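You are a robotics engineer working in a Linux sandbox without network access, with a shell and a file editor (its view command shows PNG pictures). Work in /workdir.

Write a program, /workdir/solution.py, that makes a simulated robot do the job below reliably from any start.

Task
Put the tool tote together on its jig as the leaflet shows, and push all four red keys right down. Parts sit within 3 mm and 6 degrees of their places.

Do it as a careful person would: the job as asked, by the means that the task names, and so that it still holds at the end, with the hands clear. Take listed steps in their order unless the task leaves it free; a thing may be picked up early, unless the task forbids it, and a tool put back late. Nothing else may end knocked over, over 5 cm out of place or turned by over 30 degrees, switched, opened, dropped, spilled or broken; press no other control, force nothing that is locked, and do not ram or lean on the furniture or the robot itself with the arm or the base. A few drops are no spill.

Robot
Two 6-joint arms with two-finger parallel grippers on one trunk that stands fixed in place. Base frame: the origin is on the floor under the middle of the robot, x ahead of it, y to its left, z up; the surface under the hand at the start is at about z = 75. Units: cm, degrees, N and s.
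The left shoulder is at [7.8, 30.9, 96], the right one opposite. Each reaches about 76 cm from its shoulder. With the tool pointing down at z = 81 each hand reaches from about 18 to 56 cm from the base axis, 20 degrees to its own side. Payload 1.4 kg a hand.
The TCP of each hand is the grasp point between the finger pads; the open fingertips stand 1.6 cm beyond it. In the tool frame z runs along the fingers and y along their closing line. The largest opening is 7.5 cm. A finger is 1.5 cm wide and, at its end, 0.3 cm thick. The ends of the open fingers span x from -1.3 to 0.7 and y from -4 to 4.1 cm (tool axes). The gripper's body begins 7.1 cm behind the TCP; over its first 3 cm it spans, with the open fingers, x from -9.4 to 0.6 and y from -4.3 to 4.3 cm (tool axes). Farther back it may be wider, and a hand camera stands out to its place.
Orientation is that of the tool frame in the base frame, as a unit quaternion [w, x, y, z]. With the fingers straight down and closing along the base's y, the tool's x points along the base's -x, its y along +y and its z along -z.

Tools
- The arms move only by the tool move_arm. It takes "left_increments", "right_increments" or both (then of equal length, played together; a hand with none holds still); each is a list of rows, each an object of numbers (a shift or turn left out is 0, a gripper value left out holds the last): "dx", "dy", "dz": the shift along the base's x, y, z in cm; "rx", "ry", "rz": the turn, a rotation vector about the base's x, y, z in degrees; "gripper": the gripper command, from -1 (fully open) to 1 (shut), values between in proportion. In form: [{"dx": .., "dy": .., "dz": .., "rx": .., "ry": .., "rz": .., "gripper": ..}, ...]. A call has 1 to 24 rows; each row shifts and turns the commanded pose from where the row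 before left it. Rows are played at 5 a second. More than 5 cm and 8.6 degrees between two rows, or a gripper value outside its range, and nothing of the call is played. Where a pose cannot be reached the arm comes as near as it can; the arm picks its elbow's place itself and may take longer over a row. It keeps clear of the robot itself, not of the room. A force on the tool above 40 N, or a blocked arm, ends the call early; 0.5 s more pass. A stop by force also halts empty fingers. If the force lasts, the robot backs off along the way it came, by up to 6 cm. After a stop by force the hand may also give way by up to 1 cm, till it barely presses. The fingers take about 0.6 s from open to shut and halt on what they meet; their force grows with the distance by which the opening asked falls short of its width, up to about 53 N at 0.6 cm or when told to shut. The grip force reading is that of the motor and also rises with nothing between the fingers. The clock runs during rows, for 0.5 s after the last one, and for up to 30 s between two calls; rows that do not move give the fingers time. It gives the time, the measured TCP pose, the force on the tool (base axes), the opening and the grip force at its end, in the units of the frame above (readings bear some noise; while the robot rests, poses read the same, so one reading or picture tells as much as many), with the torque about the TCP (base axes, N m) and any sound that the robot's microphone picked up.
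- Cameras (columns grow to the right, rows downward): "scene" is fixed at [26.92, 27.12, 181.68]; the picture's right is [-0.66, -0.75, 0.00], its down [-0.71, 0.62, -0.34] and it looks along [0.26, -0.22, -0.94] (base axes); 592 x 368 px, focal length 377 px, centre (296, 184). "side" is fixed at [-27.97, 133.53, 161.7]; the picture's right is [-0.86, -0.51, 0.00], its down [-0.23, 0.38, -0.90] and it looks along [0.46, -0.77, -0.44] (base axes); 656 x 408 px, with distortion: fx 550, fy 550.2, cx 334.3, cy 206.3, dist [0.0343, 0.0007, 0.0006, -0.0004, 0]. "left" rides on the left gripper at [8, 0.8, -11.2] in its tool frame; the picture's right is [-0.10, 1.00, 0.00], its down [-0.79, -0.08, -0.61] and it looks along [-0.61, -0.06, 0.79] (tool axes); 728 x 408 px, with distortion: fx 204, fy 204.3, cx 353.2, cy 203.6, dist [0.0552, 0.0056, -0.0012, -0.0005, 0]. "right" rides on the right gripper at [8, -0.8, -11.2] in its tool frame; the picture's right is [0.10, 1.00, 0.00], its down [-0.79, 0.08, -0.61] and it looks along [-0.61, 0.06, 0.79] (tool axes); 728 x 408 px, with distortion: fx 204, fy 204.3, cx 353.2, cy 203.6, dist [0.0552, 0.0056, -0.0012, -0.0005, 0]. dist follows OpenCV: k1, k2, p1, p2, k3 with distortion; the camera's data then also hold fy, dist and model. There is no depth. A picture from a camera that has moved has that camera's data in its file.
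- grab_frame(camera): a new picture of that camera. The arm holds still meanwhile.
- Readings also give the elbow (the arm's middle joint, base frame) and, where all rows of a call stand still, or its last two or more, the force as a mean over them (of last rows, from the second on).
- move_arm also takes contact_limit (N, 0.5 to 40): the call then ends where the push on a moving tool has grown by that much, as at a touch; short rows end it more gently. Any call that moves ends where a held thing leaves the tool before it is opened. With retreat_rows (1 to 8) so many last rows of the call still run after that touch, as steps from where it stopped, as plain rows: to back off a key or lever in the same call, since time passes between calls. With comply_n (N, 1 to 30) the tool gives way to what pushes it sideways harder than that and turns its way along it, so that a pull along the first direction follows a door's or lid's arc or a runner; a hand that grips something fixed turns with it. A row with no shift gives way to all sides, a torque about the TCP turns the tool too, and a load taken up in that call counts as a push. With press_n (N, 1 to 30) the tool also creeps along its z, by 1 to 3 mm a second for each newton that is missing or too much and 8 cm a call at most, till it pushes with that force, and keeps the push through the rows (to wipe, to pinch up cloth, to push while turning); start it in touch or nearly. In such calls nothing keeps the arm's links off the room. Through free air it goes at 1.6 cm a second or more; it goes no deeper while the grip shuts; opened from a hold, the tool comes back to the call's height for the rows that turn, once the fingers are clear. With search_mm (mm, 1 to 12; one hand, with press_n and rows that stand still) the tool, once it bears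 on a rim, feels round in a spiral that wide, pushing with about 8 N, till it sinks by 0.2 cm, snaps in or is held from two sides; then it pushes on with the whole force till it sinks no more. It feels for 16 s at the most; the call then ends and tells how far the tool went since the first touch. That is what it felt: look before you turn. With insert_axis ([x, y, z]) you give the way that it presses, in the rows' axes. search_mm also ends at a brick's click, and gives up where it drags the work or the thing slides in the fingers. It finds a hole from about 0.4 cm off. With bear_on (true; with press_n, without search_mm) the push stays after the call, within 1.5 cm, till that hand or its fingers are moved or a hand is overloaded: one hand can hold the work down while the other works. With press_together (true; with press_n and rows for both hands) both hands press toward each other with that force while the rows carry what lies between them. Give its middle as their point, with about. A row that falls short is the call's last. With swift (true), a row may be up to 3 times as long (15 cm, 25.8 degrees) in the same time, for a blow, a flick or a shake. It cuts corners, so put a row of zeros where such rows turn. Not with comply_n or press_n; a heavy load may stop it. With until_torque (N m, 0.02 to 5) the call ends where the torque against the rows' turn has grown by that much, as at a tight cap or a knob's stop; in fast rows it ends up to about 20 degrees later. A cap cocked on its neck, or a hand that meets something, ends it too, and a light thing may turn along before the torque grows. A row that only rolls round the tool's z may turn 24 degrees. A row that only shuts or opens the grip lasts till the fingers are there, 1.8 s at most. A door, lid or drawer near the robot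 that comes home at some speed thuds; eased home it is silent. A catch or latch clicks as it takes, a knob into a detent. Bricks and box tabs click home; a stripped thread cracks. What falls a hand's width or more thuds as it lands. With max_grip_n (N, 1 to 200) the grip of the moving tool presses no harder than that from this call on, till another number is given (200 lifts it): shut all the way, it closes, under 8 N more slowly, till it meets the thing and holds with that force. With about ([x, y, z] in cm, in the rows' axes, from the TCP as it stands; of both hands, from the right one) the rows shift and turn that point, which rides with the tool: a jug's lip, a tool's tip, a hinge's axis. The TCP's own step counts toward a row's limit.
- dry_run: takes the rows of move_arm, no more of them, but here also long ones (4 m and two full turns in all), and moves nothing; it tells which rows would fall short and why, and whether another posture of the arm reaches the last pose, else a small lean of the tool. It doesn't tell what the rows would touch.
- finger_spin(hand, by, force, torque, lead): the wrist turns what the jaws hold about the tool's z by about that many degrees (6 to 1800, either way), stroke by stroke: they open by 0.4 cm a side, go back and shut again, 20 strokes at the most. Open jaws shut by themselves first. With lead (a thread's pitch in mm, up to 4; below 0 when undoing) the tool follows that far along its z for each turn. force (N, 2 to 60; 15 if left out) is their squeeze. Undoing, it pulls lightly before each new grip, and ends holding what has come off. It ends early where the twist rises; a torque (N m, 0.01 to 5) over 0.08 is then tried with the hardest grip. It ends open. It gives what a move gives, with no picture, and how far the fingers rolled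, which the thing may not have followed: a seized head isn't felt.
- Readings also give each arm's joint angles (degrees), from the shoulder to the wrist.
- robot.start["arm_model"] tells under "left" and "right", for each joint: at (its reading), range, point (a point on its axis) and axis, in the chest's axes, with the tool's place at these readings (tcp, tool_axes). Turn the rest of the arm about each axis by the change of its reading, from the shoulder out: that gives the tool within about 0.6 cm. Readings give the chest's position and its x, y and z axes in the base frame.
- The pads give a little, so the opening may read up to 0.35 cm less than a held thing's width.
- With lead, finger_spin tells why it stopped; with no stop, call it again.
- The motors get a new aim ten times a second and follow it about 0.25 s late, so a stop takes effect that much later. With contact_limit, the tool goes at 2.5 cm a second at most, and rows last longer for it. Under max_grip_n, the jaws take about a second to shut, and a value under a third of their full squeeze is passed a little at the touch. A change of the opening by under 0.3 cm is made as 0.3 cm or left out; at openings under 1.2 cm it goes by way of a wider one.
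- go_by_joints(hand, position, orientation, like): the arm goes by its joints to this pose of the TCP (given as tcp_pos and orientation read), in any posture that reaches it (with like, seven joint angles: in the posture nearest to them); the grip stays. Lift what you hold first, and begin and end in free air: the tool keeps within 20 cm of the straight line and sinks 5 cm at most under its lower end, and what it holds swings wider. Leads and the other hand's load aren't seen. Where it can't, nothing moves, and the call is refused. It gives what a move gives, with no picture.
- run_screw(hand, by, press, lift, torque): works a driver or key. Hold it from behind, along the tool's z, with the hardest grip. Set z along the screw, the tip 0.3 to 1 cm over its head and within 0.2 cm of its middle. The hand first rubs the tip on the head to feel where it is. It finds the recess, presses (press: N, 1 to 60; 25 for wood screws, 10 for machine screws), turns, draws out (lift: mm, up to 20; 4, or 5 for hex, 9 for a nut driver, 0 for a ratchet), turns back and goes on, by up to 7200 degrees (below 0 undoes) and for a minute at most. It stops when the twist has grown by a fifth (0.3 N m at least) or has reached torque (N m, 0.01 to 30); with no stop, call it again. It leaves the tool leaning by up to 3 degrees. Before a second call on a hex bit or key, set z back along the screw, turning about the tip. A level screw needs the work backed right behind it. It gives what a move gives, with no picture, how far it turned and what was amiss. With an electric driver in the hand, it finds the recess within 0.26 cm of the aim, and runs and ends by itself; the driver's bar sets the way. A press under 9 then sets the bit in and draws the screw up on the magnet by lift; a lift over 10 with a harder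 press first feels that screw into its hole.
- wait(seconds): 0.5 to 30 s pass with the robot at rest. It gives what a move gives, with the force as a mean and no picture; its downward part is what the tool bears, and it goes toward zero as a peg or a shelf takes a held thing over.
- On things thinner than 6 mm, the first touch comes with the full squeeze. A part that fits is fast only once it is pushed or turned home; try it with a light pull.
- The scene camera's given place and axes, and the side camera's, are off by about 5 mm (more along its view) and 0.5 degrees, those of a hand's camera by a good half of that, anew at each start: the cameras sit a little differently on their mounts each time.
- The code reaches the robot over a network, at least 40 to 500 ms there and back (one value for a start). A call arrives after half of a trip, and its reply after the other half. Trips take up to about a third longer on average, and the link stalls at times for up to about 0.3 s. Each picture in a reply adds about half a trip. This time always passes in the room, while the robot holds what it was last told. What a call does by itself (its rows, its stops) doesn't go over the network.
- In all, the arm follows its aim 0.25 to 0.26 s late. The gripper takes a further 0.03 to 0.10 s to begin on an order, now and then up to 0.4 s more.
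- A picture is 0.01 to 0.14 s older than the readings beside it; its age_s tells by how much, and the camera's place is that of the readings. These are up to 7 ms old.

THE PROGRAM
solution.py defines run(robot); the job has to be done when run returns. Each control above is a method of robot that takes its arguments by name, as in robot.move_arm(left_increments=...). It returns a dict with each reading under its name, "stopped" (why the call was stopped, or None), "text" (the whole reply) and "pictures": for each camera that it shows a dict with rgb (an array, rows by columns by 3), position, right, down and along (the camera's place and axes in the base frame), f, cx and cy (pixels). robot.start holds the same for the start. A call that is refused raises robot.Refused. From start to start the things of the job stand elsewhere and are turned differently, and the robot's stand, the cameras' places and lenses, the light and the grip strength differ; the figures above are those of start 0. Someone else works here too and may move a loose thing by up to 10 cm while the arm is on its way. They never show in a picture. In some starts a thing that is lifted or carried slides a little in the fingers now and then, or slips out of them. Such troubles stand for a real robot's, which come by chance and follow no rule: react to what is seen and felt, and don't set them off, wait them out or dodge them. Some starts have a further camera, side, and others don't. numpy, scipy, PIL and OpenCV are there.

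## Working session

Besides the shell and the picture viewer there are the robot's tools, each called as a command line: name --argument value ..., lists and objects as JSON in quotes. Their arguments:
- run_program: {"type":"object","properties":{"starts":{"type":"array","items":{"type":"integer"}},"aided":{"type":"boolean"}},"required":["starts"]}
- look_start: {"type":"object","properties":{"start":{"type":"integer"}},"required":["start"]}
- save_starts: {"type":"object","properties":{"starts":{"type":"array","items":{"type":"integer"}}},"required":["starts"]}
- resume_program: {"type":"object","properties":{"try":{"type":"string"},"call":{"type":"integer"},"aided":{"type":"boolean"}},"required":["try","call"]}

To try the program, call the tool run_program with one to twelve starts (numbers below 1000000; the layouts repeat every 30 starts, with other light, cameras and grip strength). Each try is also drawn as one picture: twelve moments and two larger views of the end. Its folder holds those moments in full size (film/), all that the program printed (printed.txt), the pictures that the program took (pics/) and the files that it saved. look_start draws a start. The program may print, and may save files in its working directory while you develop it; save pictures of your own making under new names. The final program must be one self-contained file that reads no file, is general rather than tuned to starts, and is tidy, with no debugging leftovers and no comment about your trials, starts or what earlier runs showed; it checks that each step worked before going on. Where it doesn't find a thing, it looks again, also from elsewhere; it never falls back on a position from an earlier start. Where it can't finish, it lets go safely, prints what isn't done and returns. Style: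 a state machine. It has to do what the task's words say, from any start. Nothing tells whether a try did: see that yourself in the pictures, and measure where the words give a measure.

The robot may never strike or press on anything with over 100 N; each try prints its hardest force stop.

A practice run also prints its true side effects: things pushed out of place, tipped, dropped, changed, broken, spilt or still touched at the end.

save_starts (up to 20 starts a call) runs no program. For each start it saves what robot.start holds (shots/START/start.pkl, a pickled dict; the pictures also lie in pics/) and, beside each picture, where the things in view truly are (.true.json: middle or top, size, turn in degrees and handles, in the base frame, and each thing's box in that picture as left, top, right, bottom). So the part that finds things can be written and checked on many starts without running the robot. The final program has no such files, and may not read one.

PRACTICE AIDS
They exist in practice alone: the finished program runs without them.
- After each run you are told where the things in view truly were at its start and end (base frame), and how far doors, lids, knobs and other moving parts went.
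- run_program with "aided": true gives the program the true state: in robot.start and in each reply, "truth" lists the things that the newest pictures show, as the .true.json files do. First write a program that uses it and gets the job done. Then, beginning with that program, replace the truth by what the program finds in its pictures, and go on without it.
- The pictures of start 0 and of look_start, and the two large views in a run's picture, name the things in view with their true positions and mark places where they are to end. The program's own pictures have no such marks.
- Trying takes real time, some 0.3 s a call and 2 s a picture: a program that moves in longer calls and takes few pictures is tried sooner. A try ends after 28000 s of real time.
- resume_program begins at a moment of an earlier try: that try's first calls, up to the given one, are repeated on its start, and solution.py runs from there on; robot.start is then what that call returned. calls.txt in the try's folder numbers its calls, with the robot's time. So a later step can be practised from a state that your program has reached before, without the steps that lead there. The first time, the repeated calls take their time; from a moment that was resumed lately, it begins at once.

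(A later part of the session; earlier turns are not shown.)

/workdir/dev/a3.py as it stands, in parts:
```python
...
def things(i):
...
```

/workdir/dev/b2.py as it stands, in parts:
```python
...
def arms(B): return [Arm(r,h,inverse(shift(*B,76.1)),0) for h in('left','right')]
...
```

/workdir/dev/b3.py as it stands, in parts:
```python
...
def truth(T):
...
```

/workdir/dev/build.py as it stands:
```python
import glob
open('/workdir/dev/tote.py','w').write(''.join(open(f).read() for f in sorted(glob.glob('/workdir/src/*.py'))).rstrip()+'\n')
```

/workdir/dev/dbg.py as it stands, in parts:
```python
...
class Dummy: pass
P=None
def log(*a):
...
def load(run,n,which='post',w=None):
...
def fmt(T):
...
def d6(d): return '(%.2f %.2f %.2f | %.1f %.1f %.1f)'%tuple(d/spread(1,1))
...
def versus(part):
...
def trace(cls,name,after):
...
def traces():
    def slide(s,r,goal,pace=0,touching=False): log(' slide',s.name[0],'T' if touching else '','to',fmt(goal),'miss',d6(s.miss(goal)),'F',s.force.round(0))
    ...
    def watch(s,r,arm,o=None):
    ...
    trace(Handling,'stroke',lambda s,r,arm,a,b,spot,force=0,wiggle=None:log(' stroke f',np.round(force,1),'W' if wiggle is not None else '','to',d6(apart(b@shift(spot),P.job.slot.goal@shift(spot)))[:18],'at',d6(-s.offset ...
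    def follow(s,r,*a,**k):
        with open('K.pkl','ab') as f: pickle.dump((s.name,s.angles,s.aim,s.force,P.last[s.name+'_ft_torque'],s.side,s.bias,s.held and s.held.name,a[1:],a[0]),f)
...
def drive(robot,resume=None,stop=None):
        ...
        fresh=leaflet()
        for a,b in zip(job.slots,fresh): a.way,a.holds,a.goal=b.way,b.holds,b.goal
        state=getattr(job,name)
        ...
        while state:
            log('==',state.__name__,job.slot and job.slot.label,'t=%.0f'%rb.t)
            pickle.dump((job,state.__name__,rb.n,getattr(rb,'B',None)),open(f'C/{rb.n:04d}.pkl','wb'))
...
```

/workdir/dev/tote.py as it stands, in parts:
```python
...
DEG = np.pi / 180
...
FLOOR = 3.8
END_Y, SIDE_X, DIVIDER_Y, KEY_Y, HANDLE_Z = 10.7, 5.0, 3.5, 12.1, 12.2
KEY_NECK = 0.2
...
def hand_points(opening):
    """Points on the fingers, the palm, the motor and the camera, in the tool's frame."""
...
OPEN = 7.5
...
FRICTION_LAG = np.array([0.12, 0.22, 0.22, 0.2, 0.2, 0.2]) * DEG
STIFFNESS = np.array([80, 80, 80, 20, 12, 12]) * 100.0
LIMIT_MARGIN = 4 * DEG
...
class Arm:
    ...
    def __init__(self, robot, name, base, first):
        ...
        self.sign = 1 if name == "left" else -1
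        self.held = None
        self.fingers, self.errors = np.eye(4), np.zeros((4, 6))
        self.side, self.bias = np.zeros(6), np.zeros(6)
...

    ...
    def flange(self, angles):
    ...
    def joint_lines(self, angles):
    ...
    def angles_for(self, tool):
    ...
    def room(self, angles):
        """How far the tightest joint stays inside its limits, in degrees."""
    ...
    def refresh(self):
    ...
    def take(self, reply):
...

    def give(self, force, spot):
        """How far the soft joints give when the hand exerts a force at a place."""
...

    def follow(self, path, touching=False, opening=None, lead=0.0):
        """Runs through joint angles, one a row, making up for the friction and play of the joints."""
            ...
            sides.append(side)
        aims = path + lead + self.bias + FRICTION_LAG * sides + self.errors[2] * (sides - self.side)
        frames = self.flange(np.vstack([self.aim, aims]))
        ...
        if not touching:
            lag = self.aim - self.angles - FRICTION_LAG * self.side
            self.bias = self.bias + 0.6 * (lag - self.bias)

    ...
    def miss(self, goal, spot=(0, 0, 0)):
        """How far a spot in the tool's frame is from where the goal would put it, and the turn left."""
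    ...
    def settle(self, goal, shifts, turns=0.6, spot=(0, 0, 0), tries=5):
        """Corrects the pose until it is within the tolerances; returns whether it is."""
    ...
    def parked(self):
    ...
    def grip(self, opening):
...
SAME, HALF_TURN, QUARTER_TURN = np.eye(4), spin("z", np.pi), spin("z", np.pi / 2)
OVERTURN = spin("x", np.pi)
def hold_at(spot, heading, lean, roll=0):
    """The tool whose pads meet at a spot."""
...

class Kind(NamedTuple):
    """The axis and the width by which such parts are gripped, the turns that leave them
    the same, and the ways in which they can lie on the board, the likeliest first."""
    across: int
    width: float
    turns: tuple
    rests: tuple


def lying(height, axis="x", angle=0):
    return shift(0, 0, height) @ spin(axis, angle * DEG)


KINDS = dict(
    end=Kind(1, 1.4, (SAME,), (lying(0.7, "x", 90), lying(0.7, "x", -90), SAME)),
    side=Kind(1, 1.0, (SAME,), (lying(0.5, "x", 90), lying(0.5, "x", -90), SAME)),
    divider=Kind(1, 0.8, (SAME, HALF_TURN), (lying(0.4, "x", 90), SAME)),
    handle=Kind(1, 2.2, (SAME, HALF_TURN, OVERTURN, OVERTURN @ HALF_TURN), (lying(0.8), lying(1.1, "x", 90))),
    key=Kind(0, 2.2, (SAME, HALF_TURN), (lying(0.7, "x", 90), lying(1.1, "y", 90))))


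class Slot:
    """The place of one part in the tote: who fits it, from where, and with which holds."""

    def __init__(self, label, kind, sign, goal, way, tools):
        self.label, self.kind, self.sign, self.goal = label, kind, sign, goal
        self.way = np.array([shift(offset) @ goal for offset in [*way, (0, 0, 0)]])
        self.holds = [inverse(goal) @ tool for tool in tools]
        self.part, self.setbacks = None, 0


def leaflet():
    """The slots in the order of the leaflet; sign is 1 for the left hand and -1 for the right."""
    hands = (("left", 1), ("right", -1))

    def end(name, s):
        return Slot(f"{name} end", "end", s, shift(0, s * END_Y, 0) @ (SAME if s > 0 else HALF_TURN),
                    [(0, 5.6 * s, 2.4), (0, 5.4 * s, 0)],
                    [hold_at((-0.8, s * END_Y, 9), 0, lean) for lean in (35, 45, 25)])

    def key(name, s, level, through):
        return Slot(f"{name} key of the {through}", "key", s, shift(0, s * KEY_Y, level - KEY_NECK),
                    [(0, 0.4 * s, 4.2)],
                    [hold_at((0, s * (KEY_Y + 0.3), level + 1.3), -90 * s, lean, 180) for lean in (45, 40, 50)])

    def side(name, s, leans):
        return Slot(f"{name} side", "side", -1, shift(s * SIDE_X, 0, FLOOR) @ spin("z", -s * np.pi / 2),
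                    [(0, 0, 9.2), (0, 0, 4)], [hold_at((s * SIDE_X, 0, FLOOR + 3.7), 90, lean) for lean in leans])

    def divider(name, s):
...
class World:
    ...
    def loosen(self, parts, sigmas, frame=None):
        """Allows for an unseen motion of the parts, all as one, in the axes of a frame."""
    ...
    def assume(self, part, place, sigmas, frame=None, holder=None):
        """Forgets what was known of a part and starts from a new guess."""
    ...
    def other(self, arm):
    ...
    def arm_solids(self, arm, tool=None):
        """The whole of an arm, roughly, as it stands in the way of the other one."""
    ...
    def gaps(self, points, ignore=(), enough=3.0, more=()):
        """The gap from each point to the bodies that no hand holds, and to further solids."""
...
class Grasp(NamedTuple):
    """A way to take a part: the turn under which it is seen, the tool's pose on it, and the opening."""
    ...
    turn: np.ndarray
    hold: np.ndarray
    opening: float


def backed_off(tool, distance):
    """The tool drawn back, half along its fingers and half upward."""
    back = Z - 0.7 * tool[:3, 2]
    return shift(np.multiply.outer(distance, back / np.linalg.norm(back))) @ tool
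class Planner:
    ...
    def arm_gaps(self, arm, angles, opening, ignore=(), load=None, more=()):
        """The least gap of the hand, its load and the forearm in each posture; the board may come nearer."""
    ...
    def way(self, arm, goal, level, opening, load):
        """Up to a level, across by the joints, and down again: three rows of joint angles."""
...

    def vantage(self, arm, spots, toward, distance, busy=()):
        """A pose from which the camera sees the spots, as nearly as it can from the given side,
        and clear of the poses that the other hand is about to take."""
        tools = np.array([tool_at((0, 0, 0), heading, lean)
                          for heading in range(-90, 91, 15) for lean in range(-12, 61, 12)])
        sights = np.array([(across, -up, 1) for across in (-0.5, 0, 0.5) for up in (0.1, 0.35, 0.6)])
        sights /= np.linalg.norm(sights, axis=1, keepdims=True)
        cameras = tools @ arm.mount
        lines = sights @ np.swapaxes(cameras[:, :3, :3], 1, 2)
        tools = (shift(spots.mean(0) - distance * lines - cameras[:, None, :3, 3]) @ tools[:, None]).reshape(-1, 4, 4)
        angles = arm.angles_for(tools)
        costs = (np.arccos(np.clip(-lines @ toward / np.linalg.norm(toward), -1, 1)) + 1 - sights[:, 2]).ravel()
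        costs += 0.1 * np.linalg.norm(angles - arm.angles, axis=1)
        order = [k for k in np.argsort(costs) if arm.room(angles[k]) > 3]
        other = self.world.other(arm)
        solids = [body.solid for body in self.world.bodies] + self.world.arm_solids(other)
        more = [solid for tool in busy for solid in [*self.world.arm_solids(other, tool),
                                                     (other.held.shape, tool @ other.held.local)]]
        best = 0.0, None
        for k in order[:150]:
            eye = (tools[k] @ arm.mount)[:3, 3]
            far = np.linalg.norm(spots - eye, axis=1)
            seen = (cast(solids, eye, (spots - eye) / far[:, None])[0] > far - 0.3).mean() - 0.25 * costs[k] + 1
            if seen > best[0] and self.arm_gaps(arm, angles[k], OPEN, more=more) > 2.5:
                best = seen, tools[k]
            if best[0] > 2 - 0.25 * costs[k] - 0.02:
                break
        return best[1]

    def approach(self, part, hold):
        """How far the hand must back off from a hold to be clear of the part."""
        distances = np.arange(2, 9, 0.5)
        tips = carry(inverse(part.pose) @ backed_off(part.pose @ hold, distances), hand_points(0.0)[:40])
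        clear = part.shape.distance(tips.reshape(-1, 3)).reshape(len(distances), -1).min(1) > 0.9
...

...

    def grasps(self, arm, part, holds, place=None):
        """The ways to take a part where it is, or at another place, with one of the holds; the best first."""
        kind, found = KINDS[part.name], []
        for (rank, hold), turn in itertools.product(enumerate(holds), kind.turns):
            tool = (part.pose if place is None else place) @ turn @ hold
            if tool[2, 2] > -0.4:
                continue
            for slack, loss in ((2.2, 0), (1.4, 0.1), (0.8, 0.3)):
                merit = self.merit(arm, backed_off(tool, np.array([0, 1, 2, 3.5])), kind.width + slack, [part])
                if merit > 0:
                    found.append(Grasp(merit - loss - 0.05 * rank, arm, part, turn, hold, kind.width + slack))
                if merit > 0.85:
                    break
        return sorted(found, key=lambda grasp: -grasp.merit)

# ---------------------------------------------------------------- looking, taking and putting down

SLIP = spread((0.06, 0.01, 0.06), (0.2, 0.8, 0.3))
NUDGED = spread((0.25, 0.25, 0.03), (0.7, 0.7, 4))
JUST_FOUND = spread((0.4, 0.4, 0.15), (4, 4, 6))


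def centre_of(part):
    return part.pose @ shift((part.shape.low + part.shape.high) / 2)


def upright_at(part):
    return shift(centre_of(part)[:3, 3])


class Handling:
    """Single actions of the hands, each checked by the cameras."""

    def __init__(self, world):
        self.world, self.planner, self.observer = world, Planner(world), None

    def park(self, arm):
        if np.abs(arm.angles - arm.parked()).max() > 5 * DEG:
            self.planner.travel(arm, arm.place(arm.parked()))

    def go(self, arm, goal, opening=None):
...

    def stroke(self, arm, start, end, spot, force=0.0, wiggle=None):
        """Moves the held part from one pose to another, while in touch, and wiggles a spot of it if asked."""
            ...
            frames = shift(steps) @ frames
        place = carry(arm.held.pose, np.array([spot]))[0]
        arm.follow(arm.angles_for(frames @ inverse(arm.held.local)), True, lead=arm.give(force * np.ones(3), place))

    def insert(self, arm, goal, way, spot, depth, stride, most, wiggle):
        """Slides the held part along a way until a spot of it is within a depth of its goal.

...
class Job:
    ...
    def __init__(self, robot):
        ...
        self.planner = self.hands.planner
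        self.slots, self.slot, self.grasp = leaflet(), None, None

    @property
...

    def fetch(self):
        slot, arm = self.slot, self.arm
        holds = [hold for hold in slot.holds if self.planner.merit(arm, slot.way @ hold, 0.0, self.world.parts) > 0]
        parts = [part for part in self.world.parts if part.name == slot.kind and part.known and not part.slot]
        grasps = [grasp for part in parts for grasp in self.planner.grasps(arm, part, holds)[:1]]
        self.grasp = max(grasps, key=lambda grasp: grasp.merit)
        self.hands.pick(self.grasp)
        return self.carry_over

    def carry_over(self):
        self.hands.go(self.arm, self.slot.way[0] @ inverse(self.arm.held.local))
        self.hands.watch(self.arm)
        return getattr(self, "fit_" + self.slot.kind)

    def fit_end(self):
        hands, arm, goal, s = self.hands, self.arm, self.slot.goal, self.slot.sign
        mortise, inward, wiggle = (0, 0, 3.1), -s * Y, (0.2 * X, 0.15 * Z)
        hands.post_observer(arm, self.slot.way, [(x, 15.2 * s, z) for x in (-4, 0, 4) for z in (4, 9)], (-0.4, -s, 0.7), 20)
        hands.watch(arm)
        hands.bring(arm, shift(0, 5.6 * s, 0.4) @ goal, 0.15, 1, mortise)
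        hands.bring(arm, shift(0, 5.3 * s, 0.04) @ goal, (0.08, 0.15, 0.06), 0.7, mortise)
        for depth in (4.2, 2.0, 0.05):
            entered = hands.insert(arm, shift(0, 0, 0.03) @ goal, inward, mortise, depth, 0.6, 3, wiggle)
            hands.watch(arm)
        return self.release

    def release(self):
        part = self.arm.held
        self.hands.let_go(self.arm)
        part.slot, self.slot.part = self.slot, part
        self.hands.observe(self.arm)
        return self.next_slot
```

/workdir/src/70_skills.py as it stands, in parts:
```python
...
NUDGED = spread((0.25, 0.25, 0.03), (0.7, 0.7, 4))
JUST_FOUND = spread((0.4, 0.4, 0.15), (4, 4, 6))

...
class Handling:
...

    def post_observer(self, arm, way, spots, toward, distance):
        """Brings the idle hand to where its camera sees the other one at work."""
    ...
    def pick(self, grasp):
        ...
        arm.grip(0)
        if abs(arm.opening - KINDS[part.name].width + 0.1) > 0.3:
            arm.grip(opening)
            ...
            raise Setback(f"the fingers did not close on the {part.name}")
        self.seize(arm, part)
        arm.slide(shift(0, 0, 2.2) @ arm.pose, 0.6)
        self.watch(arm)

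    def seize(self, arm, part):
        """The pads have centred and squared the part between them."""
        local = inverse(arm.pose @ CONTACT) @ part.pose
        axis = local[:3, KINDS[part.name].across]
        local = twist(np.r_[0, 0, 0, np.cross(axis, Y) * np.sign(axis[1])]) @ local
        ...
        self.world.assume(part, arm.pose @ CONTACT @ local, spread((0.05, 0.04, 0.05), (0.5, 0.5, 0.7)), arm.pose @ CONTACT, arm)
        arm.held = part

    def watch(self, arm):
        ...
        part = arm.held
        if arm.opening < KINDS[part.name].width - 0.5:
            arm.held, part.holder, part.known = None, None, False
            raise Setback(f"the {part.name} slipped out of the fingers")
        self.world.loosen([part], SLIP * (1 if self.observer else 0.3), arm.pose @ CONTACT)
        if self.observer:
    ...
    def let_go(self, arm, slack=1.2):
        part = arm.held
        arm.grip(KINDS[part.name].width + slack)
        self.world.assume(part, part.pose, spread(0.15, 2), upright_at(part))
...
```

```bash
cd /workdir && cat > dev/c4.py <<'E'
import sys; sys.path.insert(0,'dev')
from dbg import *
def rows(run):
    f=open(f'runs/{run}/K.pkl','rb'); out=[]
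    while True:
        try: out.append(pickle.load(f))
        except EOFError: return out
job,name,n,B=pickle.load(open('runs/013_start0/C/0032.pkl','rb'))
R=rows('013_start0')
for r in R:
    nm,q,aim,F,Tq,side,bias,held,args,path=r
    if args and args[0]: continue
    a=job.world.arms[nm=='right']; a.angles=q; a.refresh()
    print(nm[0],held,(aim-q-FRICTION_LAG*side)/DEG,side,a.give(Z,a.pose[:3,3]+X)*STIFFNESS if held else '')
E
OMP_NUM_THREADS=1 python dev/c4.py | tail -32; cat > dev/c5.py <<'E'
import sys; sys.path.insert(0,'dev')
from dbg import *
job,name,n,B=pickle.load(open('runs/013_start0/C/0032.pkl','rb'))
arm=job.arm; ob=job.world.other(arm); pl=job.planner; s=1
f=pl.arm_gaps
def g(*a,**k):
    r=f(*a,**k); print('%.1f'%r,end=' '); return r
pl.arm_gaps=g
t=time.time();print(pl.vantage(ob,np.array([(x, 15.2 * s, z) for x in (-4, 0, 4) for z in (4, 9)]),np.array((-0.4, -s, 0.7)),20,job.slot.way@inverse(arm.held.local)),time.time()-t)
E
OMP_NUM_THREADS=1 python dev/c5.py
```

```text
l None [ 0.04 -0.22  0.45 -0.09  0.16  0.23] [-1.  1. -1. -1. -1. -1.] 
l None [ 0.27 -0.33  0.36 -0.35  0.14  0.2 ] [ 1. -1.  1. -1.  1.  1.] 
l None [ 0.17 -0.17  0.57 -0.5   0.01  0.  ] [-1.  1. -1.  1.  1.  1.] 
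l None [ 0.12 -0.13  0.22 -0.4   0.08  0.06] [-1.  1. -1.  1. -1. -1.] 
l None [-0.09  0.23 -0.6   0.08  0.08 -0.33] [ 1. -1.  1. -1. -1.  1.] 
l None [-0.15  0.24 -0.24  0.04  0.11 -0.2 ] [ 0.82  1.   -1.    1.   -1.   -1.  ] 
l None [-0.14  0.02  0.32 -0.51 -0.3  -0.14] [ 1.  1.  1. -1.  1.  1.] 
l None [-0.13 -0.13  0.22 -0.41  0.1  -0.14] [ 0.47 -1.    1.   -1.   -1.    1.  ] 
l None [-0.12 -0.11  0.06 -0.25 -0.27 -0.32] [ 0.4 -1.   1.  -1.   1.   1. ] 
l None [ 0.03  0.03 -0.16 -0.08  0.14 -0.14] [ 0.46 -1.    0.12 -0.01 -1.   -0.4 ] 
l end [-0.09 -0.65 -0.25 -0.79 -0.29 -0.01] [ 0.64 -1.   -1.    1.   -0.9  -0.24] [  0.34 -49.14 -34.42 -10.22  -1.41  -0.05]
l end [-0.07 -0.72 -0.34 -0.69 -0.2   0.09] [ 1.   -1.   -1.    1.   -0.69  0.11] [  0.34 -48.98 -35.1  -10.06  -1.4   -0.05]
l end [ 0.2  -0.59 -0.06 -1.05 -0.25  0.13] [-1. -1.  1. -1. -1. -1.] [  0.43 -46.92 -35.   -10.12  -2.46   0.02]
l end [-0.14 -0.15 -0.36 -0.63 -0.23  0.17] [ 0.69  1.    1.   -1.   -1.   -0.29] [  0.43 -47.03 -34.43 -10.3   -2.46   0.01]
l end [-0.12 -0.12 -0.43 -1.02 -0.16  0.19] [-1.    1.    1.   -1.   -1.   -0.49] [  0.43 -46.8  -33.5  -10.01  -2.52   0.06]
l end [ 0.03 -0.32 -0.19 -1.09 -0.09  0.28] [-1.    1.   -0.3  -1.   -0.37 -0.06] [  0.43 -46.98 -33.55 -10.06  -2.52   0.05]
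l end [-0.06 -0.26 -0.23 -0.91 -0.15  0.28] [-1.    1.    0.56 -1.   -1.   -1.  ] [  0.44 -47.17 -33.56 -10.15  -2.53   0.04]
l None [ 0.   -0.67  0.69 -0.58  0.02 -0.05] [-1. -1. -1.  1. -1. -1.] 
l None [-0.06 -0.21  0.16 -0.3  -0.03 -0.  ] [-0.26 -1.   -1.    1.   -0.62 -0.33] 
l None [-0.12 -0.27 -0.16 -0.13 -0.18 -0.1 ] [ 1. -1.  1.  1.  1.  1.] 
r None [-0.03 -0.09  0.27 -0.15  0.04 -0.31] [ 1.  1. -1. -1. -1.  1.] 
r None [-0.06  0.09 -0.04  0.17  0.   -0.03] [ 1.    1.    1.   -1.    0.07 -0.94] 
r None [-0.15  0.3  -0.2   0.09 -0.01 -0.18] [ 0.78  1.    1.   -1.   -1.   -1.  ] 
r None [-0.05  0.05  0.03 -0.26 -0.09 -0.25] [-0.58  1.    0.96 -1.   -1.   -1.  ] 
r end [-0.12 -0.54 -0.39 -0.66 -0.06 -0.11] [-0.49 -1.   -1.    1.   -0.95 -0.93] [ -0.34 -48.16 -34.76 -11.01  -0.24   0.02]
r end [-0.02 -0.64 -0.42 -0.49 -0.02 -0.08] [-0.28 -1.   -1.    1.   -0.83 -0.75] [ -0.34 -48.02 -35.63 -10.8   -0.25   0.02]
r end [-0.28 -0.48 -0.25 -0.92 -0.21 -0.29] [ 1. -1.  1. -1.  1.  1.] [ -0.4  -44.09 -35.87 -11.49   0.5    0.08]
r end [-0.17 -0.42 -0.33 -0.78 -0.11 -0.01] [-1.    1.    1.   -1.   -0.49 -0.39] [ -0.4  -44.19 -34.85 -11.58   0.47   0.08]
r end [-0.09 -0.18 -0.89 -0.22 -0.17 -0.34] [-0.47  1.    1.   -1.   -0.61  1.  ] [ -0.4  -44.07 -34.01 -11.58   0.45   0.1 ]
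r end [-0.1  -0.35 -0.31 -0.87 -0.17 -0.37] [ 1.  1. -1. -1.  1.  1.] [ -0.4  -44.26 -33.88 -11.47   0.49   0.09]
r end [-0.08 -0.26 -0.51 -0.67  0.04 -0.04] [ 1.    0.53  1.   -1.    0.79 -0.09] [ -0.4  -44.21 -33.88 -11.53   0.46   0.08]
r None [ 0.11 -0.08 -0.25  0.25  0.07  0.2 ] [ 1. -1. -1.  1.  1.  1.] 
-4.4 -4.4 -3.4 -4.4 -4.4 -6.3 -3.7 -4.3 -3.4 -3.7 -3.6 -3.3 -3.9 -4.0 -3.2 -4.4 -5.8 -3.0 -4.1 -4.1 -2.1 -7.5 -3.2 -6.0 -3.2 -4.4 -3.9 -4.3 -3.7 -4.1 -6.3 -4.2 -7.2 -4.3 -4.1 -3.2 -3.9 -4.2 -4.3 -6.8 -4.2 -4.2 -4.3 -3.0 -4.6 -2.8 -4.1 -4.0 -4.6 -3.7 -4.1 -3.2 -2.4 -3.9 -6.9 -4.4 -8.5 -3.0 -4.1 -4.0 -4.9 -3.6 -4.3 -4.1 -3.2 -4.3 -7.1 -3.8 -4.4 -4.4 -4.2 -7.3 -6.1 -4.3 -4.0 -2.6 -2.9 -3.8 -4.2 -1.8 -3.1 -7.3 -5.1 -3.3 -2.9 -3.3 -3.7 -4.5 -6.2 -4.3 -5.9 -4.0 -4.4 -5.7 -3.2 -4.4 -4.0 -4.1 -3.7 -3.7 -5.4 -4.0 -7.4 -2.8 -2.6 -3.3 -8.7 -3.9 -2.8 -4.5 -2.7 -2.3 -5.5 -3.5 -7.5 -2.3 -5.6 -4.1 -2.9 -5.5 -4.0 -3.3 -3.6 -4.5 -8.7 -4.6 -6.9 -6.8 -2.8 -7.1 -4.5 -3.5 -5.5 -3.7 -4.1 -2.9 -1.4 -4.0 -5.7 -5.6 -3.4 -5.5 -9.0 -2.5 -4.2 -2.7 -2.9 -3.4 -4.2 -3.8 None 0.925504207611084
```

```bash
cd /workdir && cat > dev/ed.py <<'E'
def sub(f,a,b,n=1):
    f='/workdir/src/'+[x for x in sorted(__import__('os').listdir('/workdir/src')) if x.startswith(f)][0] if f[0].isdigit() else f
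    s=open(f).read(); assert a in s,(f,a); open(f,'w').write(s.replace(a,b) if n==0 else s.replace(a,b,n))
def cut(f,start,end,new):
    f='/workdir/src/'+[x for x in sorted(__import__('os').listdir('/workdir/src')) if x.startswith(f)][0] if f[0].isdigit() else f
    s=open(f).read(); i=s.index(start); e=s.index(end,i+1) if end else len(s); open(f,'w').write(s[:i]+new+s[e:])
E
python - <<'E'
import sys; sys.path.insert(0,'dev')
from ed import *
sub('40',"[80, 80, 80, 20, 12, 12]","[80, 80, 80, 10, 10, 10]")
cut('40',"    def give(","    def follow(",'''    def give(self, angles, force, spot):
        """How far the soft joints give when the hand exerts a force at a spot in the tool's frame."""
        points, axes = self.joint_lines(angles)
        levers = carry(self.flange(angles), np.array([spot])) - points
        return np.cross(axes, levers) @ (force @ self.base[:3, :3]) / STIFFNESS

''')
sub('40','''        aims = path + lead + self.bias +''','''        if self.held:
            middle = carry(self.held.local, self.held.shape.outline).mean(0)
            lead = lead + self.give(path, KINDS[self.held.name].weight * Z, middle)
        aims = path + lead + self.bias +''')
sub('40',"lag = self.aim - self.angles - FRICTION_LAG * self.side","lag = (aims - lead)[-1] - self.angles - FRICTION_LAG * self.side")
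sub('45','''    """The axis and the width by which such parts are gripped, the turns that leave them
    the same, and the ways in which they can lie on the board, the likeliest first."""''','''    """The axis and the width by which such parts are gripped, their weight, the turns that leave
    them the same, and the ways in which they can lie on the board, the likeliest first."""''')
sub('45',"    width: float\n","    width: float\n    weight: float\n")
for a,b in (("1, 1.4, ","1.2"),("1, 1.0, ","0.5"),("1, 0.8, ","0.2"),("1, 2.2, ","0.6"),("0, 2.2, ","0.05")): sub('45',"Kind("+a,"Kind("+a+b+", ")
cut('70',"        place = carry(arm.held.pose, np.array([spot]))[0]","    def insert(",'''        path = arm.angles_for(frames @ inverse(arm.held.local))
        arm.follow(path, True, lead=arm.give(path, force, carry(arm.held.local, np.array([spot]))[0]))

''')
sub('70',"spot, force=0.0, wiggle=None","spot, force, wiggle=None")
cut('60',"    def vantage(","    def approach(",'''    def vantage(self, arm, spots, toward, distance, busy=()):
        """A pose from which the camera sees the spots, as nearly as it can from the given side and
        distance, and clear of the poses that the other hand is about to take."""
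        world, other = self.world, self.world.other(arm)
        tools = np.array([tool_at((0, 0, 0), heading, lean)
                          for heading in range(-90, 91, 15) for lean in range(-12, 61, 12)])
        sights = np.array([(across, -up, 1) for across in (-0.9, -0.45, 0, 0.45, 0.9) for up in (0.15, 0.55)])
        sights /= np.linalg.norm(sights, axis=1, keepdims=True)
        cameras, scales = tools @ arm.mount, np.array([1, 1.25, 1.55])[:, None, None]
        lines = sights @ np.swapaxes(cameras[:, :3, :3], 1, 2)
        eyes = spots.mean(0) - distance * scales[..., None] * lines
        tools = (shift(eyes - cameras[:, None, :3, 3]) @ tools[:, None]).reshape(-1, 4, 4)
        eyes, angles = eyes.reshape(-1, 3), arm.angles_for(tools)
        costs = np.arccos(np.clip(-lines @ toward / np.linalg.norm(toward), -1, 1)) + 0.6 * (scales - sights[:, 2])
        costs = costs.ravel() + 0.08 * np.linalg.norm(angles - arm.angles, axis=1)
        order = np.argsort(costs)
        order = order[arm.room(angles[order]) > 3]
        more = [solid for tool in busy for solid in [*world.arm_solids(other, tool), (other.held.shape, tool @ other.held.local)]]
        solids = [body.solid for body in world.bodies] + world.arm_solids(other)
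        for batch in np.array_split(order, len(order) // 150 + 1):
            batch = batch[world.gaps(carry(tools[batch], hand_points(OPEN)[::11]), more=more + self.surroundings).min(1) > 2.5]
            if not len(batch):
                continue
            sight = (spots - eyes[batch, None]).reshape(-1, 3)
            far = np.linalg.norm(sight, axis=1)
            hidden = cast(solids, np.repeat(eyes[batch], len(spots), 0), sight / far[:, None])[0] < far - 0.3
            hidden = hidden.reshape(len(batch), -1).mean(1)
            for k in np.argsort(costs[batch] + 3 * hidden)[:25]:
                if hidden[k] < 0.6 and self.arm_gaps(arm, angles[batch[k]], OPEN, more=more) > 2.2:
                    return tools[batch[k]]
        return None

''')
E
python dev/build.py; OMP_NUM_THREADS=1 python dev/c5.py
```

```text
2.7 [[-0.88 -0.26  0.39  0.5 ]
 [-0.24  0.97  0.11 -6.08]
 [-0.41  0.   -0.91 14.21]
 [ 0.    0.    0.    1.  ]] 0.04637575149536133
```

```bash
cd /workdir && python - <<'E'
import sys; sys.path.insert(0,'dev')
from ed import *
cut('45',"class Kind(",None,'''def lying(height, axis="x", angle=0):
    return shift(0, 0, height) @ spin(axis, angle * DEG)


def holds_from_above(rest, spot, headings):
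    """Holds on a part that lies on the board, with the fingertips just clear of the board."""
    return [inverse(rest) @ hold_at((*spot, height), heading, lean)
            for lean, height in ((0, 0.8), (15, 0.9), (30, 1.0), (45, 1.05)) for heading in headings]


def gripped_axis(hold):
    return np.abs(hold[:3, 1]).argmax()


class Kind(NamedTuple):
    """Weight, the turns that leave such a part the same, the ways in which it can lie on the board
    with the likeliest first, and holds that serve to move it about."""
    weight: float
    turns: tuple
    rests: tuple
    lifts: tuple = ()


KEY_FLAT, KEY_ON_EDGE = lying(0.7, "x", 90), lying(1.1, "y", 90)
KINDS = dict(
    end=Kind(1.2, (SAME,), (lying(0.7, "x", 90), lying(0.7, "x", -90), SAME)),
    side=Kind(0.5, (SAME,), (lying(0.5, "x", 90), lying(0.5, "x", -90), SAME)),
    divider=Kind(0.2, (SAME, HALF_TURN), (lying(0.4, "x", 90), SAME)),
    handle=Kind(0.6, (SAME, HALF_TURN, OVERTURN, OVERTURN @ HALF_TURN), (lying(0.8), lying(1.1, "x", 90)),
                (*(hold for x in (0, -4, -8) for hold in holds_from_above(lying(0.8), (x, 0), (0, 180))[:6]),)),
    key=Kind(0.05, (SAME, HALF_TURN), (KEY_FLAT, KEY_ON_EDGE),
             (*holds_from_above(KEY_FLAT, (0, -1.3), (90, -90)), *holds_from_above(KEY_FLAT, (0, -2.0), (90, -90))[:6],
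              *holds_from_above(lying(0.4, "y", 90), (1.3, 0), (0, 180))[:6])))


class Slot:
    """The place of one part in the tote: which hand fits it, by what way and with which holds,
    and the spots of the parts already there that take it."""

    def __init__(self, label, kind, sign, goal, way, tools, hosts):
        self.label, self.kind, self.sign, self.nominal, self.hosts = label, kind, sign, goal, hosts
        self.offsets = np.array([*way, (0, 0, 0)], float)
        self.holds = [inverse(goal) @ tool for tool in tools]
        self.part, self.setbacks = None, 0

    @property
    def goal(self):
        """Where the part belongs, given where its hosts truly are."""
        spots = np.array([spot for _, spot in self.hosts], float)
        moves = np.array([carry(host.part.pose @ inverse(host.nominal), spot[None])[0] - spot
                          for (host, _), spot in zip(self.hosts, spots)])
        span = spots[-1] - spots[0]
        turn = np.cross(span, moves[-1] - moves[0]) / (span @ span + 1e-9)
        step = np.r_[moves.mean(0) * (1, 1, self.kind in ("key", "handle")), turn * (self.kind == "handle", 0, 1)]
        return shift(spots.mean(0)) @ twist(step) @ shift(-spots.mean(0)) @ self.nominal

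    @property
    def way(self):
        return shift(self.offsets) @ self.goal


def leaflet():
    """The slots in the order of the leaflet; sign is 1 for the left hand and -1 for the right."""
    names = {1: "left", -1: "right"}
    bottom = Slot("bottom", "bottom", 1, SAME, [], [], [])

    def end(s):
        return Slot(f"{names[s]} end", "end", s, shift(0, s * END_Y, 0) @ (SAME if s > 0 else HALF_TURN),
                    [(0, 5.6 * s, 2.4), (0, 5.4 * s, 0)],
                    [hold_at((-0.8, s * END_Y, 9), 0, lean) for lean in (35, 45, 25)], [(bottom, (0, 14 * s, 3))])

    def key(s, host, level):
        return Slot(f"{names[s]} key of the {host.label}", "key", s, shift(0, s * KEY_Y, level - KEY_NECK),
                    [(0, 0.4 * s, 4.2)],
                    [hold_at((0, s * (KEY_Y + 0.3), level + 1.3), -90 * s, lean, 180) for lean in (45, 40, 50)],
                    [(host, (0, s * KEY_Y, level))])

    def side(name, s, leans):
        return Slot(f"{name} side", "side", -1, shift(s * SIDE_X, 0, FLOOR) @ spin("z", -s * np.pi / 2),
                    [(0, 0, 9.2), (0, 0, 4)], [hold_at((s * SIDE_X, 0, FLOOR + 3.7), 90, lean) for lean in leans],
                    [(host, (s * SIDE_X, 10.5 * host.sign, 10)) for host in ends])

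    def divider(s):
        return Slot(f"{names[s]} divider", "divider", 1, shift(0, s * DIVIDER_Y, FLOOR), [(0, 0, 6)],
                    [hold_at((x, s * DIVIDER_Y, FLOOR + z), 0, lean)
                     for x, z, lean in ((0, 3.6, 40), (0, 3.6, 48), (-1.2, 3.9, 55), (-2, 4.0, 55))],
                    [(host, (0.98 * host.nominal[0, 3], s * DIVIDER_Y, 8.8)) for host in sides])

    ends = [end(1), end(-1)]
    sides = [side("far", 1, (60, 58)), side("near", -1, (30, 40, 50))]
    handle = Slot("handle", "handle", 1, shift(0, 0, HANDLE_Z) @ QUARTER_TURN, [(0, 27.5, 0), (0, 14, 0)],
                  [hold_at((0, 13.6, HANDLE_Z + 0.15), -90, lean, roll)
                   for lean, roll in ((45, 0), (40, 0), (35, 180), (20, 180), (0, 180))],
                  [(host, (0, END_Y * host.sign, HANDLE_Z)) for host in ends])
    return [bottom, *ends, key(1, bottom, FLOOR), key(-1, bottom, FLOOR), *sides, divider(-1), divider(1),
            handle, key(1, handle, HANDLE_Z + 0.8), key(-1, handle, HANDLE_Z + 0.8)]
''')
sub('60','''    hold: np.ndarray
    opening: float
''','''    hold: np.ndarray
    opening: float


def gripped_width(part, hold):
    return (part.shape.high - part.shape.low)[gripped_axis(hold)]
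''')
cut('60',"    def grasps(",None,'''    def grasps(self, arm, part, holds, place=None):
        """The ways to take a part where it is, or at another place, with one of the holds; the best first."""
        found = []
        for (rank, hold), turn in itertools.product(enumerate(holds), KINDS[part.name].turns):
            tool = (part.pose if place is None else place) @ turn @ hold
            if tool[2, 2] > -0.4 or abs(tool[2, 1]) > 0.6:
                continue
            for slack, loss in ((2.2, 0), (1.4, 0.1), (0.8, 0.3)):
                opening = gripped_width(part, hold) + slack
                merit = self.merit(arm, backed_off(tool, np.array([0, 1, 2, 3.5])), opening, [part])
                if merit > 0:
                    found.append(Grasp(merit - loss - 0.15 * rank / len(holds), arm, part, turn, hold, opening))
                if merit > 0.85:
                    break
        return sorted(found, key=lambda grasp: -grasp.merit)

    def free_places(self, part, arm, holds):
        """Poses on the board in front of the tote from which the arm can take a part with one of the holds."""
        rest = KINDS[part.name].rests[0]
        if part.name == "key":
            spots = [(x, y + 3 * arm.sign) for x in (-13, -16.5) for y in (0, -5, 5, -10, 10)]
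            headings = [-90 - arm.sign * angle for angle in (20, 0, 40)]
        else:
            spots, headings = [(-2, 41), (-4, 39), (-1, 43), (-14.5, 8), (-17, 8)], (0, 90)
        for spot, heading in itertools.product(spots, headings):
            place = shift(*spot, 0) @ spin("z", heading * DEG) @ rest
            points = carry(place, part.shape.outline)
            if (np.abs(points[:, :2] - (-2.5, 0)) < (17.5, 46)).all() and \\
                    self.world.gaps(points, [part, self.world.fixed[0]]).min() > (2.5 if part.name == "key" else 1.2):
                if any(grasp.merit > 0.6 for grasp in self.grasps(arm, part, holds, place)):
                    yield place

    def relay(self, part, arm, holds):
        """A grasp on a part, and where to set it down so that the arm can then take it with one of the holds."""
        lifts = [grasp for mover in self.world.arms for grasp in self.grasps(mover, part, KINDS[part.name].lifts)]
        places = list(itertools.islice(self.free_places(part, arm, holds), 12)) if lifts else []
        for grasp in sorted(lifts, key=lambda grasp: -grasp.merit):
            on_edge = gripped_axis(grasp.hold) != gripped_axis(holds[0])
            for place, turn, lean in itertools.product(places, KINDS[part.name].turns, (48, -48) if on_edge else (0,)):
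                place = place @ turn @ spin("z", lean * DEG)
                place = shift(0, 0, -carry(place, part.shape.points)[:, 2].min()) @ place
                tools = backed_off(place @ grasp.hold, np.array([0, 2, 4]))
                if tools[0, 2, 2] < -0.4 and self.merit(grasp.arm, tools, gripped_width(part, grasp.hold) + 0.8, [part]) > 0.4:
                    return grasp, place
        return None
''')
sub('70',"KINDS[part.name].width + 0.1) > 0.3","gripped_width(part, hold) + 0.1) > 0.3")
sub('70',"        self.seize(arm, part)\n","        self.seize(arm, part, hold)\n")
sub('70',"def seize(self, arm, part):","def seize(self, arm, part, hold):")
sub('70',"KINDS[part.name].across]","gripped_axis(hold)]")
sub('70',"        arm.held = part\n","        arm.held, arm.width = part, arm.opening\n")
sub('70',"arm.opening < KINDS[part.name].width - 0.5","arm.opening < arm.width - 0.5")
sub('70',"arm.grip(KINDS[part.name].width + slack)","arm.grip(arm.width + slack)")
sub('40',"        self.held = None\n","        self.held, self.width = None, 0.0\n")
sub('70','''        self.world.loosen([part], SLIP *''','''        for fitted in self.world.parts:
            if fitted.slot:
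                self.world.loosen([fitted], JOSTLED)
        self.world.loosen([part], SLIP *''')
sub('70',"JUST_FOUND =","JOSTLED = spread((0.02, 0.02, 0.005), (0.15, 0.05, 0.1))\nJUST_FOUND =")
sub('70',"    def post_observer(self, arm, way, spots, toward, distance):","    def post_observer(self, arm, tools, spots, toward, distance):")
sub('70',"""distance,
                                    way @ inverse(arm.held.local))""","distance, tools)")
sub('60',"""        more = [solid for tool in busy for solid in [*world.arm_solids(other, tool), (other.held.shape, tool @ other.held.local)]]
""","""        more = [solid for tool in busy for solid in world.arm_solids(other, tool)]
        more += [(other.held.shape, tool @ other.held.local) for tool in busy if other.held]
""")
open('src/70_skills.py','a').write('''
    def set_down(self, arm, place):
        part = arm.held
        self.go(arm, shift(0, 0, 1.5) @ place @ inverse(part.local))
        self.watch(arm)
        self.bring(arm, shift(0, 0, 0.6) @ place, 0.25, 2)
        self.move(arm, shift(0, 0, -0.05) @ place, touching=True)
        self.let_go(arm, 0.8)

    def press(self, arm, tool, spot, direction, forces):
        """Pushes with the shut fingertips, from a pose in touch, with one force after the other."""
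        angles = arm.angles_for(tool)
        leads = np.array([arm.give(angles, force * direction, spot) for force in forces])
        arm.follow(np.tile(angles, (len(forces), 1)), True, lead=leads)
''')
cut('80',"    def fetch(self):",None,'''    def fetch(self):
        slot, arm = self.slot, self.arm
        holds = [hold for hold in slot.holds if self.planner.merit(arm, slot.way @ hold, 0.0, self.world.parts) > 0]
        parts = [part for part in self.world.parts if part.name == slot.kind and part.known and not part.slot]
        plans = [(grasp, None) for part in parts for grasp in self.planner.grasps(arm, part, holds)[:1]]
        if not any(grasp.merit > 0.4 for grasp, _ in plans):
            plans += filter(None, (self.planner.relay(part, arm, holds) for part in parts))
        self.grasp, self.place = max(plans, key=lambda plan: plan[0].merit + 0.3 * (plan[0].part is self.inspected))
        part = self.grasp.part
        if slot.kind in ("key", "handle") and part is not self.inspected:
            self.hands.inspect(self.grasp.arm, part)
            self.inspected = part
            return self.fetch
        self.inspected = None
        self.hands.pick(self.grasp)
        return self.carry_over if self.place is None else self.relay

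    def relay(self):
        self.hands.set_down(self.grasp.arm, self.place)
        return self.fetch

    def carry_over(self):
        self.hands.go(self.arm, self.slot.way[0] @ inverse(self.arm.held.local))
        return getattr(self, "fit_" + self.slot.kind)

    def post_observer(self, spots, toward, distance):
        self.hands.post_observer(self.arm, self.slot.way @ inverse(self.arm.held.local), spots, toward, distance)
        self.hands.watch(self.arm)

    def fit_end(self):
        hands, arm, slot, s = self.hands, self.arm, self.slot, self.slot.sign
        mortise, inward, wiggle = (0, 0, 3.1), -s * Y, (0.2 * X, 0.15 * Z)
        self.post_observer([(x, 15.2 * s, z) for x in (-4, 0, 4) for z in (4, 9)], (-0.4, -s, 0.7), 20)
        hands.bring(arm, shift(0, 5.6 * s, 0.4) @ slot.goal, 0.15, 1, mortise)
        hands.bring(arm, shift(0, 5.3 * s, 0.06) @ slot.goal, (0.08, 0.15, 0.06), 0.7, mortise)
        for depth in (4.2, 2.0, 0.05):
            entered = hands.insert(arm, shift(0, 0, 0.05) @ slot.goal, inward, mortise, depth, 0.7, 3, wiggle)
            hands.watch(arm)
        return self.release

    def fit_key(self):
        hands, arm, slot, s = self.hands, self.arm, self.slot, self.slot.sign
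        tip, level = (0, 0, -2.6), slot.nominal[2, 3]
        self.post_observer([(-1.2, y * s, level + z) for y in (11.8, 13) for z in (0.4, 2, 3.5)], (-1, 0.2 * s, 0.4), 20)
        hands.bring(arm, shift(0, 0.15 * s, 3.2) @ slot.goal, (0.1, 0.1, 0.15), 1.2, tip)
        for depth in (1.8, 0.1):
            entered = hands.insert(arm, slot.goal, -Z, tip, depth, 0.7, 3, (0.15 * X, 0.15 * Y))
            hands.watch(arm)
        return self.release

    def release(self):
        part = self.arm.held
        self.hands.let_go(self.arm)
        part.slot, self.slot.part = self.slot, part
        self.hands.observe(self.arm)
        if self.hands.observer:
            self.hands.observe(self.hands.observer)
        return self.seat_key if part.name == "key" else self.next_slot

    def seat_key(self):
        hands, arm, key, s = self.hands, self.arm, self.slot.part, self.slot.sign
        corner = (-0.4, 0, 1.5)
        top = carry(key.pose, np.array([(0, 0, 2.6)]))[0]
        tools = [tool_at(top + (0, (1.15 * np.cos(lean * DEG) - 0.6) * s, 0), -90 * s, lean, 180) @ shift(-np.array(corner))
                 for lean in (8, 15, 22, 30, 40)]
        tool = next(tool for tool in tools if arm.room(arm.angles_for(shift(0, 0, 1.5) @ tool)) > 0)
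        arm.grip(0)
        arm.slide(shift(0, 0.5 * s, 2.0) @ tool)
        hands.observe(arm)
        arm.settle(shift(0, 0, 0.5) @ tool, 0.08, 1, corner)
        hands.observe(arm)
        for force in (3, 8, 14, 20, 26):
            hands.press(arm, tool, corner, -Z, [force - 3, force, force, force])
            self.world.loosen([key], spread((0.02, 0.02, 0.3), 0.5))
            hands.observe(hands.observer)
            hands.observe(arm)
        hands.press(arm, tool, corner, -Z, [20, 12, 5, 0])
        arm.slide(backed_off(tool, 4))
        hands.observe(arm)
        return self.next_slot
''')
sub('80',"        self.slots, self.slot, self.grasp = leaflet(), None, None\n","""        self.slots = leaflet()
        self.slots[0].part, self.world.parts[0].slot = self.world.parts[0], self.slots[0]
        self.slot = self.grasp = self.place = self.inspected = None
""")
d='dev/dbg.py'
sub(d,"a.way,a.holds,a.goal=b.way,b.holds,b.goal","a.offsets,a.holds,a.nominal=b.offsets,b.holds,b.nominal")
sub(d,"    def follow(s,r,*a,**k):","""    trace(Handling,'press',lambda s,r,arm,tool,spot,d,f:log(' press',f,'miss',d6(arm.miss(tool,spot)),'F',arm.force.round(0),P.job.slot.part and versus(P.job.slot.part)))
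    trace(Handling,'post_observer',lambda s,r,*a:log(' observer',s.observer and fmt(s.observer.camera)))
    def follow(s,r,*a,**k):""")
sub(d,"            log('==',state.__name__,job.slot and job.slot.label,'t=%.0f'%rb.t)","            log('==',state.__name__,job.slot and job.slot.label,'t=%.0f'%rb.t,*([d6(apart(job.slot.part.pose,job.slot.nominal)),versus(job.slot.part)] if job.slot and job.slot.part else []))")
E
cat > dev/c6.py <<'E'
"""planner test on the true layouts"""
import sys; sys.path.insert(0,'dev')
from b3 import *
def job_for(i):
    st=pickle.load(open(f'shots/{i}/start.pkl','rb'))
    class Rb: start=st
    j=Job(Rb()); w=j.world; B,tr=truth(things(i)); ks=iter(w.parts[8:])
    for a in w.arms: a.base=inverse(shift(B)); a.angles=a.parked(); a.refresh()
    for n,p,yaw,tilt in tr:
        if n=='handle': T=shift(p)@spin('z',yaw*DEG); b=w.parts[7]
        else:
            b=next(ks); T=shift(p) if tilt<10 else shift(p)@spin('z',(yaw-90)*DEG)@spin('x',90*DEG)@(QUARTER_TURN if p[2]>1 else SAME)
        w.assume(b,T,spread(.1,1))
    return j
def fit(j,k,part): s=j.slots[k]; s.part=part; part.slot=s; part.local=s.nominal
def options(j,k,parts):
    j.slot=s=j.slots[k]; arm=j.arm; pl=j.planner
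    holds=[h for h in s.holds if pl.merit(arm,s.way@h,0.0,j.world.parts)>0]; out=[]
    for p in parts:
        g=pl.grasps(arm,p,holds); r=pl.relay(p,arm,holds)
        out.append('(%.0f,%.0f)'%tuple(p.pose[:2,3])+('D%.1f'%g[0].merit if g else '')+('R%.1f'%r[0].merit if r else '-'))
    return f'{len(holds)}h '+' '.join(out)
if __name__=='__main__':
  for i in (map(int,sys.argv[1:]) if len(sys.argv)>1 else range(30)):
    j=job_for(i); P_=j.world.parts; t=time.time()
    fit(j,1,P_[1]); fit(j,2,P_[2]); a=options(j,3,P_[8:]); b=options(j,4,P_[8:9])
    for k,p in zip((5,6,7,8),(4,3,5,6)): fit(j,k,P_[p])
    print(i,a,'|',b,'|',options(j,9,P_[7:8]),'%.0fs'%(time.time()-t))
E
python dev/build.py; OMP_NUM_THREADS=1 python dev/c6.py
```

```text
0 3h (-12,14)R1.0 (-6,27)- (-5,35)R0.9 (-4,22)D-0.3R1.0 | 3h (-12,14)R1.0 | 2h (-1,46)R1.0 2s
1 3h (-18,23)D-0.0R1.0 (-17,30)D0.2R1.0 (-10,9)R0.7 (-4,26)- | 3h (-18,23)D1.0R1.0 | 2h (-1,41)- 2s
2 3h (-18,22)D0.3R0.8 (-18,26)D1.0R1.0 (-12,17)R1.0 (-7,33)- | 3h (-18,22)R0.8 | 1h (-9,46)- 2s
3 3h (-20,24)D0.1R1.0 (-18,29)- (-10,11)D0.9R0.9 (-2,33)D0.9R1.0 | 3h (-20,24)R1.0 | 1h (-1,41)- 2s
4 3h (-18,26)D0.3R1.0 (-10,24)D0.9R0.3 (-6,22)- (-6,37)R0.6 | 3h (-18,26)R1.0 | 1h (-1,41)- 2s
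5 3h (-19,26)- (-15,22)D1.0R1.0 (-10,29)D0.9R0.4 (0,32)- | 3h (-19,26)R1.0 | 2h (-1,46)- 2s
6 3h (-18,10)D0.9R1.0 (-16,36)D1.0R1.0 (-14,26)- (-10,29)D1.0R1.0 | 3h (-18,10)R1.0 | 4h (1,46)D0.9R1.0 2s
7 3h (-20,20)D-0.0R1.0 (-16,31)R0.9 (-15,24)R0.9 (-7,28)- | 3h (-20,20)D1.0R1.0 | 2h (2,46)D1.0- 2s
8 3h (-15,16)D0.8R0.9 (-6,32)R0.1 (-4,23)D0.0R1.0 (3,26)- | 3h (-15,16)R0.9 | 2h (-6,44)- 2s
9 3h (-15,22)D1.0R1.0 (-9,46)D0.3R1.0 (-7,36)- (-6,24)R-0.1 | 3h (-15,22)D1.0R1.0 | 1h (-1,41)- 2s
10 3h (-15,28)D0.8R1.0 (-15,19)R0.5 (-6,35)R0.8 (-6,23)- | 3h (-15,28)R1.0 | 1h (-7,44)- 2s
11 3h (-14,22)D0.9R0.9 (-11,10)R-0.0 (-5,25)- (-3,34)R0.1 | 3h (-14,22)R0.9 | 2h (-6,41)- 2s
12 3h (-19,16)D1.0R1.0 (-14,24)D0.7R0.7 (-6,28)- (-2,31)- | 3h (-19,16)R1.0 | 1h (-2,44)- 2s
13 3h (-18,18)R1.0 (-15,29)D0.4R1.0 (-7,33)- (-7,25)- | 3h (-18,18)R1.0 | 1h (-1,41)- 2s
14 3h (-17,32)- (-15,18)R0.7 (-14,27)- (-6,25)- | 3h (-17,32)R0.3 | 2h (2,44)- 2s
15 3h (-18,28)D1.0R1.0 (-17,14)D1.0R1.0 (-14,30)R-0.1 (-3,34)- | 3h (-18,28)D1.0R1.0 | 4h (-8,44)D0.9R1.0 2s
16 3h (-18,33)- (-16,23)R1.0 (-12,8)R1.0 (-6,28)- | 3h (-18,33)R1.0 | 2h (-0,42)- 2s
17 3h (-20,23)- (-17,16)R1.0 (-7,26)- (-5,36)- | 3h (-20,23)R1.0 | 1h (5,48)- 2s
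18 3h (-11,11)R0.4 (-10,29)D0.9R0.4 (-6,31)- (-5,26)- | 3h (-11,11)R0.4 | 1h (-7,42)R1.0 2s
19 3h (-16,34)D1.0R1.0 (-10,24)D0.9R0.3 (-6,19)- (-3,27)R1.0 | 3h (-16,34)R1.0 | 1h (-2,46)D0.7R1.0 2s
20 3h (-6,32)- (-6,20)R-0.0 (-2,35)- (0,26)- | 3h (-6,32)- | 1h (-5,47)R1.0 1s
21 3h (-14,22)D1.0R1.0 (-7,34)- (-6,27)- (-4,43)- | 3h (-14,22)D1.0R1.0 | 1h (-15,41)D1.0- 2s
22 3h (-19,20)- (-18,32)D0.7R1.0 (-14,22)- (-5,29)D-0.1R0.5 | 3h (-19,20)R1.0 | 1h (-1,41)- 2s
23 3h (-20,22)R1.0 (-20,32)R1.0 (-10,37)R-0.2 (-5,22)R0.9 | 3h (-20,22)R1.0 | 2h (-1,41)R1.0 2s
24 3h (-13,34)- (-10,15)- (-6,28)- (-6,24)D0.1R0.5 | 3h (-13,34)- | 2h (-8,44)R1.0 2s
25 3h (-13,28)- (-5,35)D0.7R0.7 (-4,26)- (-2,18)- | 3h (-13,28)- | 1h (-1,47)R0.8 2s
26 3h (-18,32)R1.0 (-13,17)R0.9 (-5,25)- (-4,38)- | 3h (-18,32)R1.0 | 1h (-1,41)R0.9 2s
27 3h (-18,23)D1.0R1.0 (-16,36)D0.6R1.0 (-15,30)D1.0R1.0 (-7,25)- | 3h (-18,23)R1.0 | 1h (-1,41)- 2s
28 3h (-15,26)D0.9R1.0 (-13,14)D0.9R0.9 (-5,37)R0.6 (-4,24)- | 3h (-15,26)D1.0R1.0 | 2h (-2,43)- 2s
29 3h (-16,26)D-0.1R0.6 (-14,31)- (-8,45)- (-6,20)D0.3R0.4 | 3h (-16,26)R0.6 | 2h (-1,41)- 2s
```

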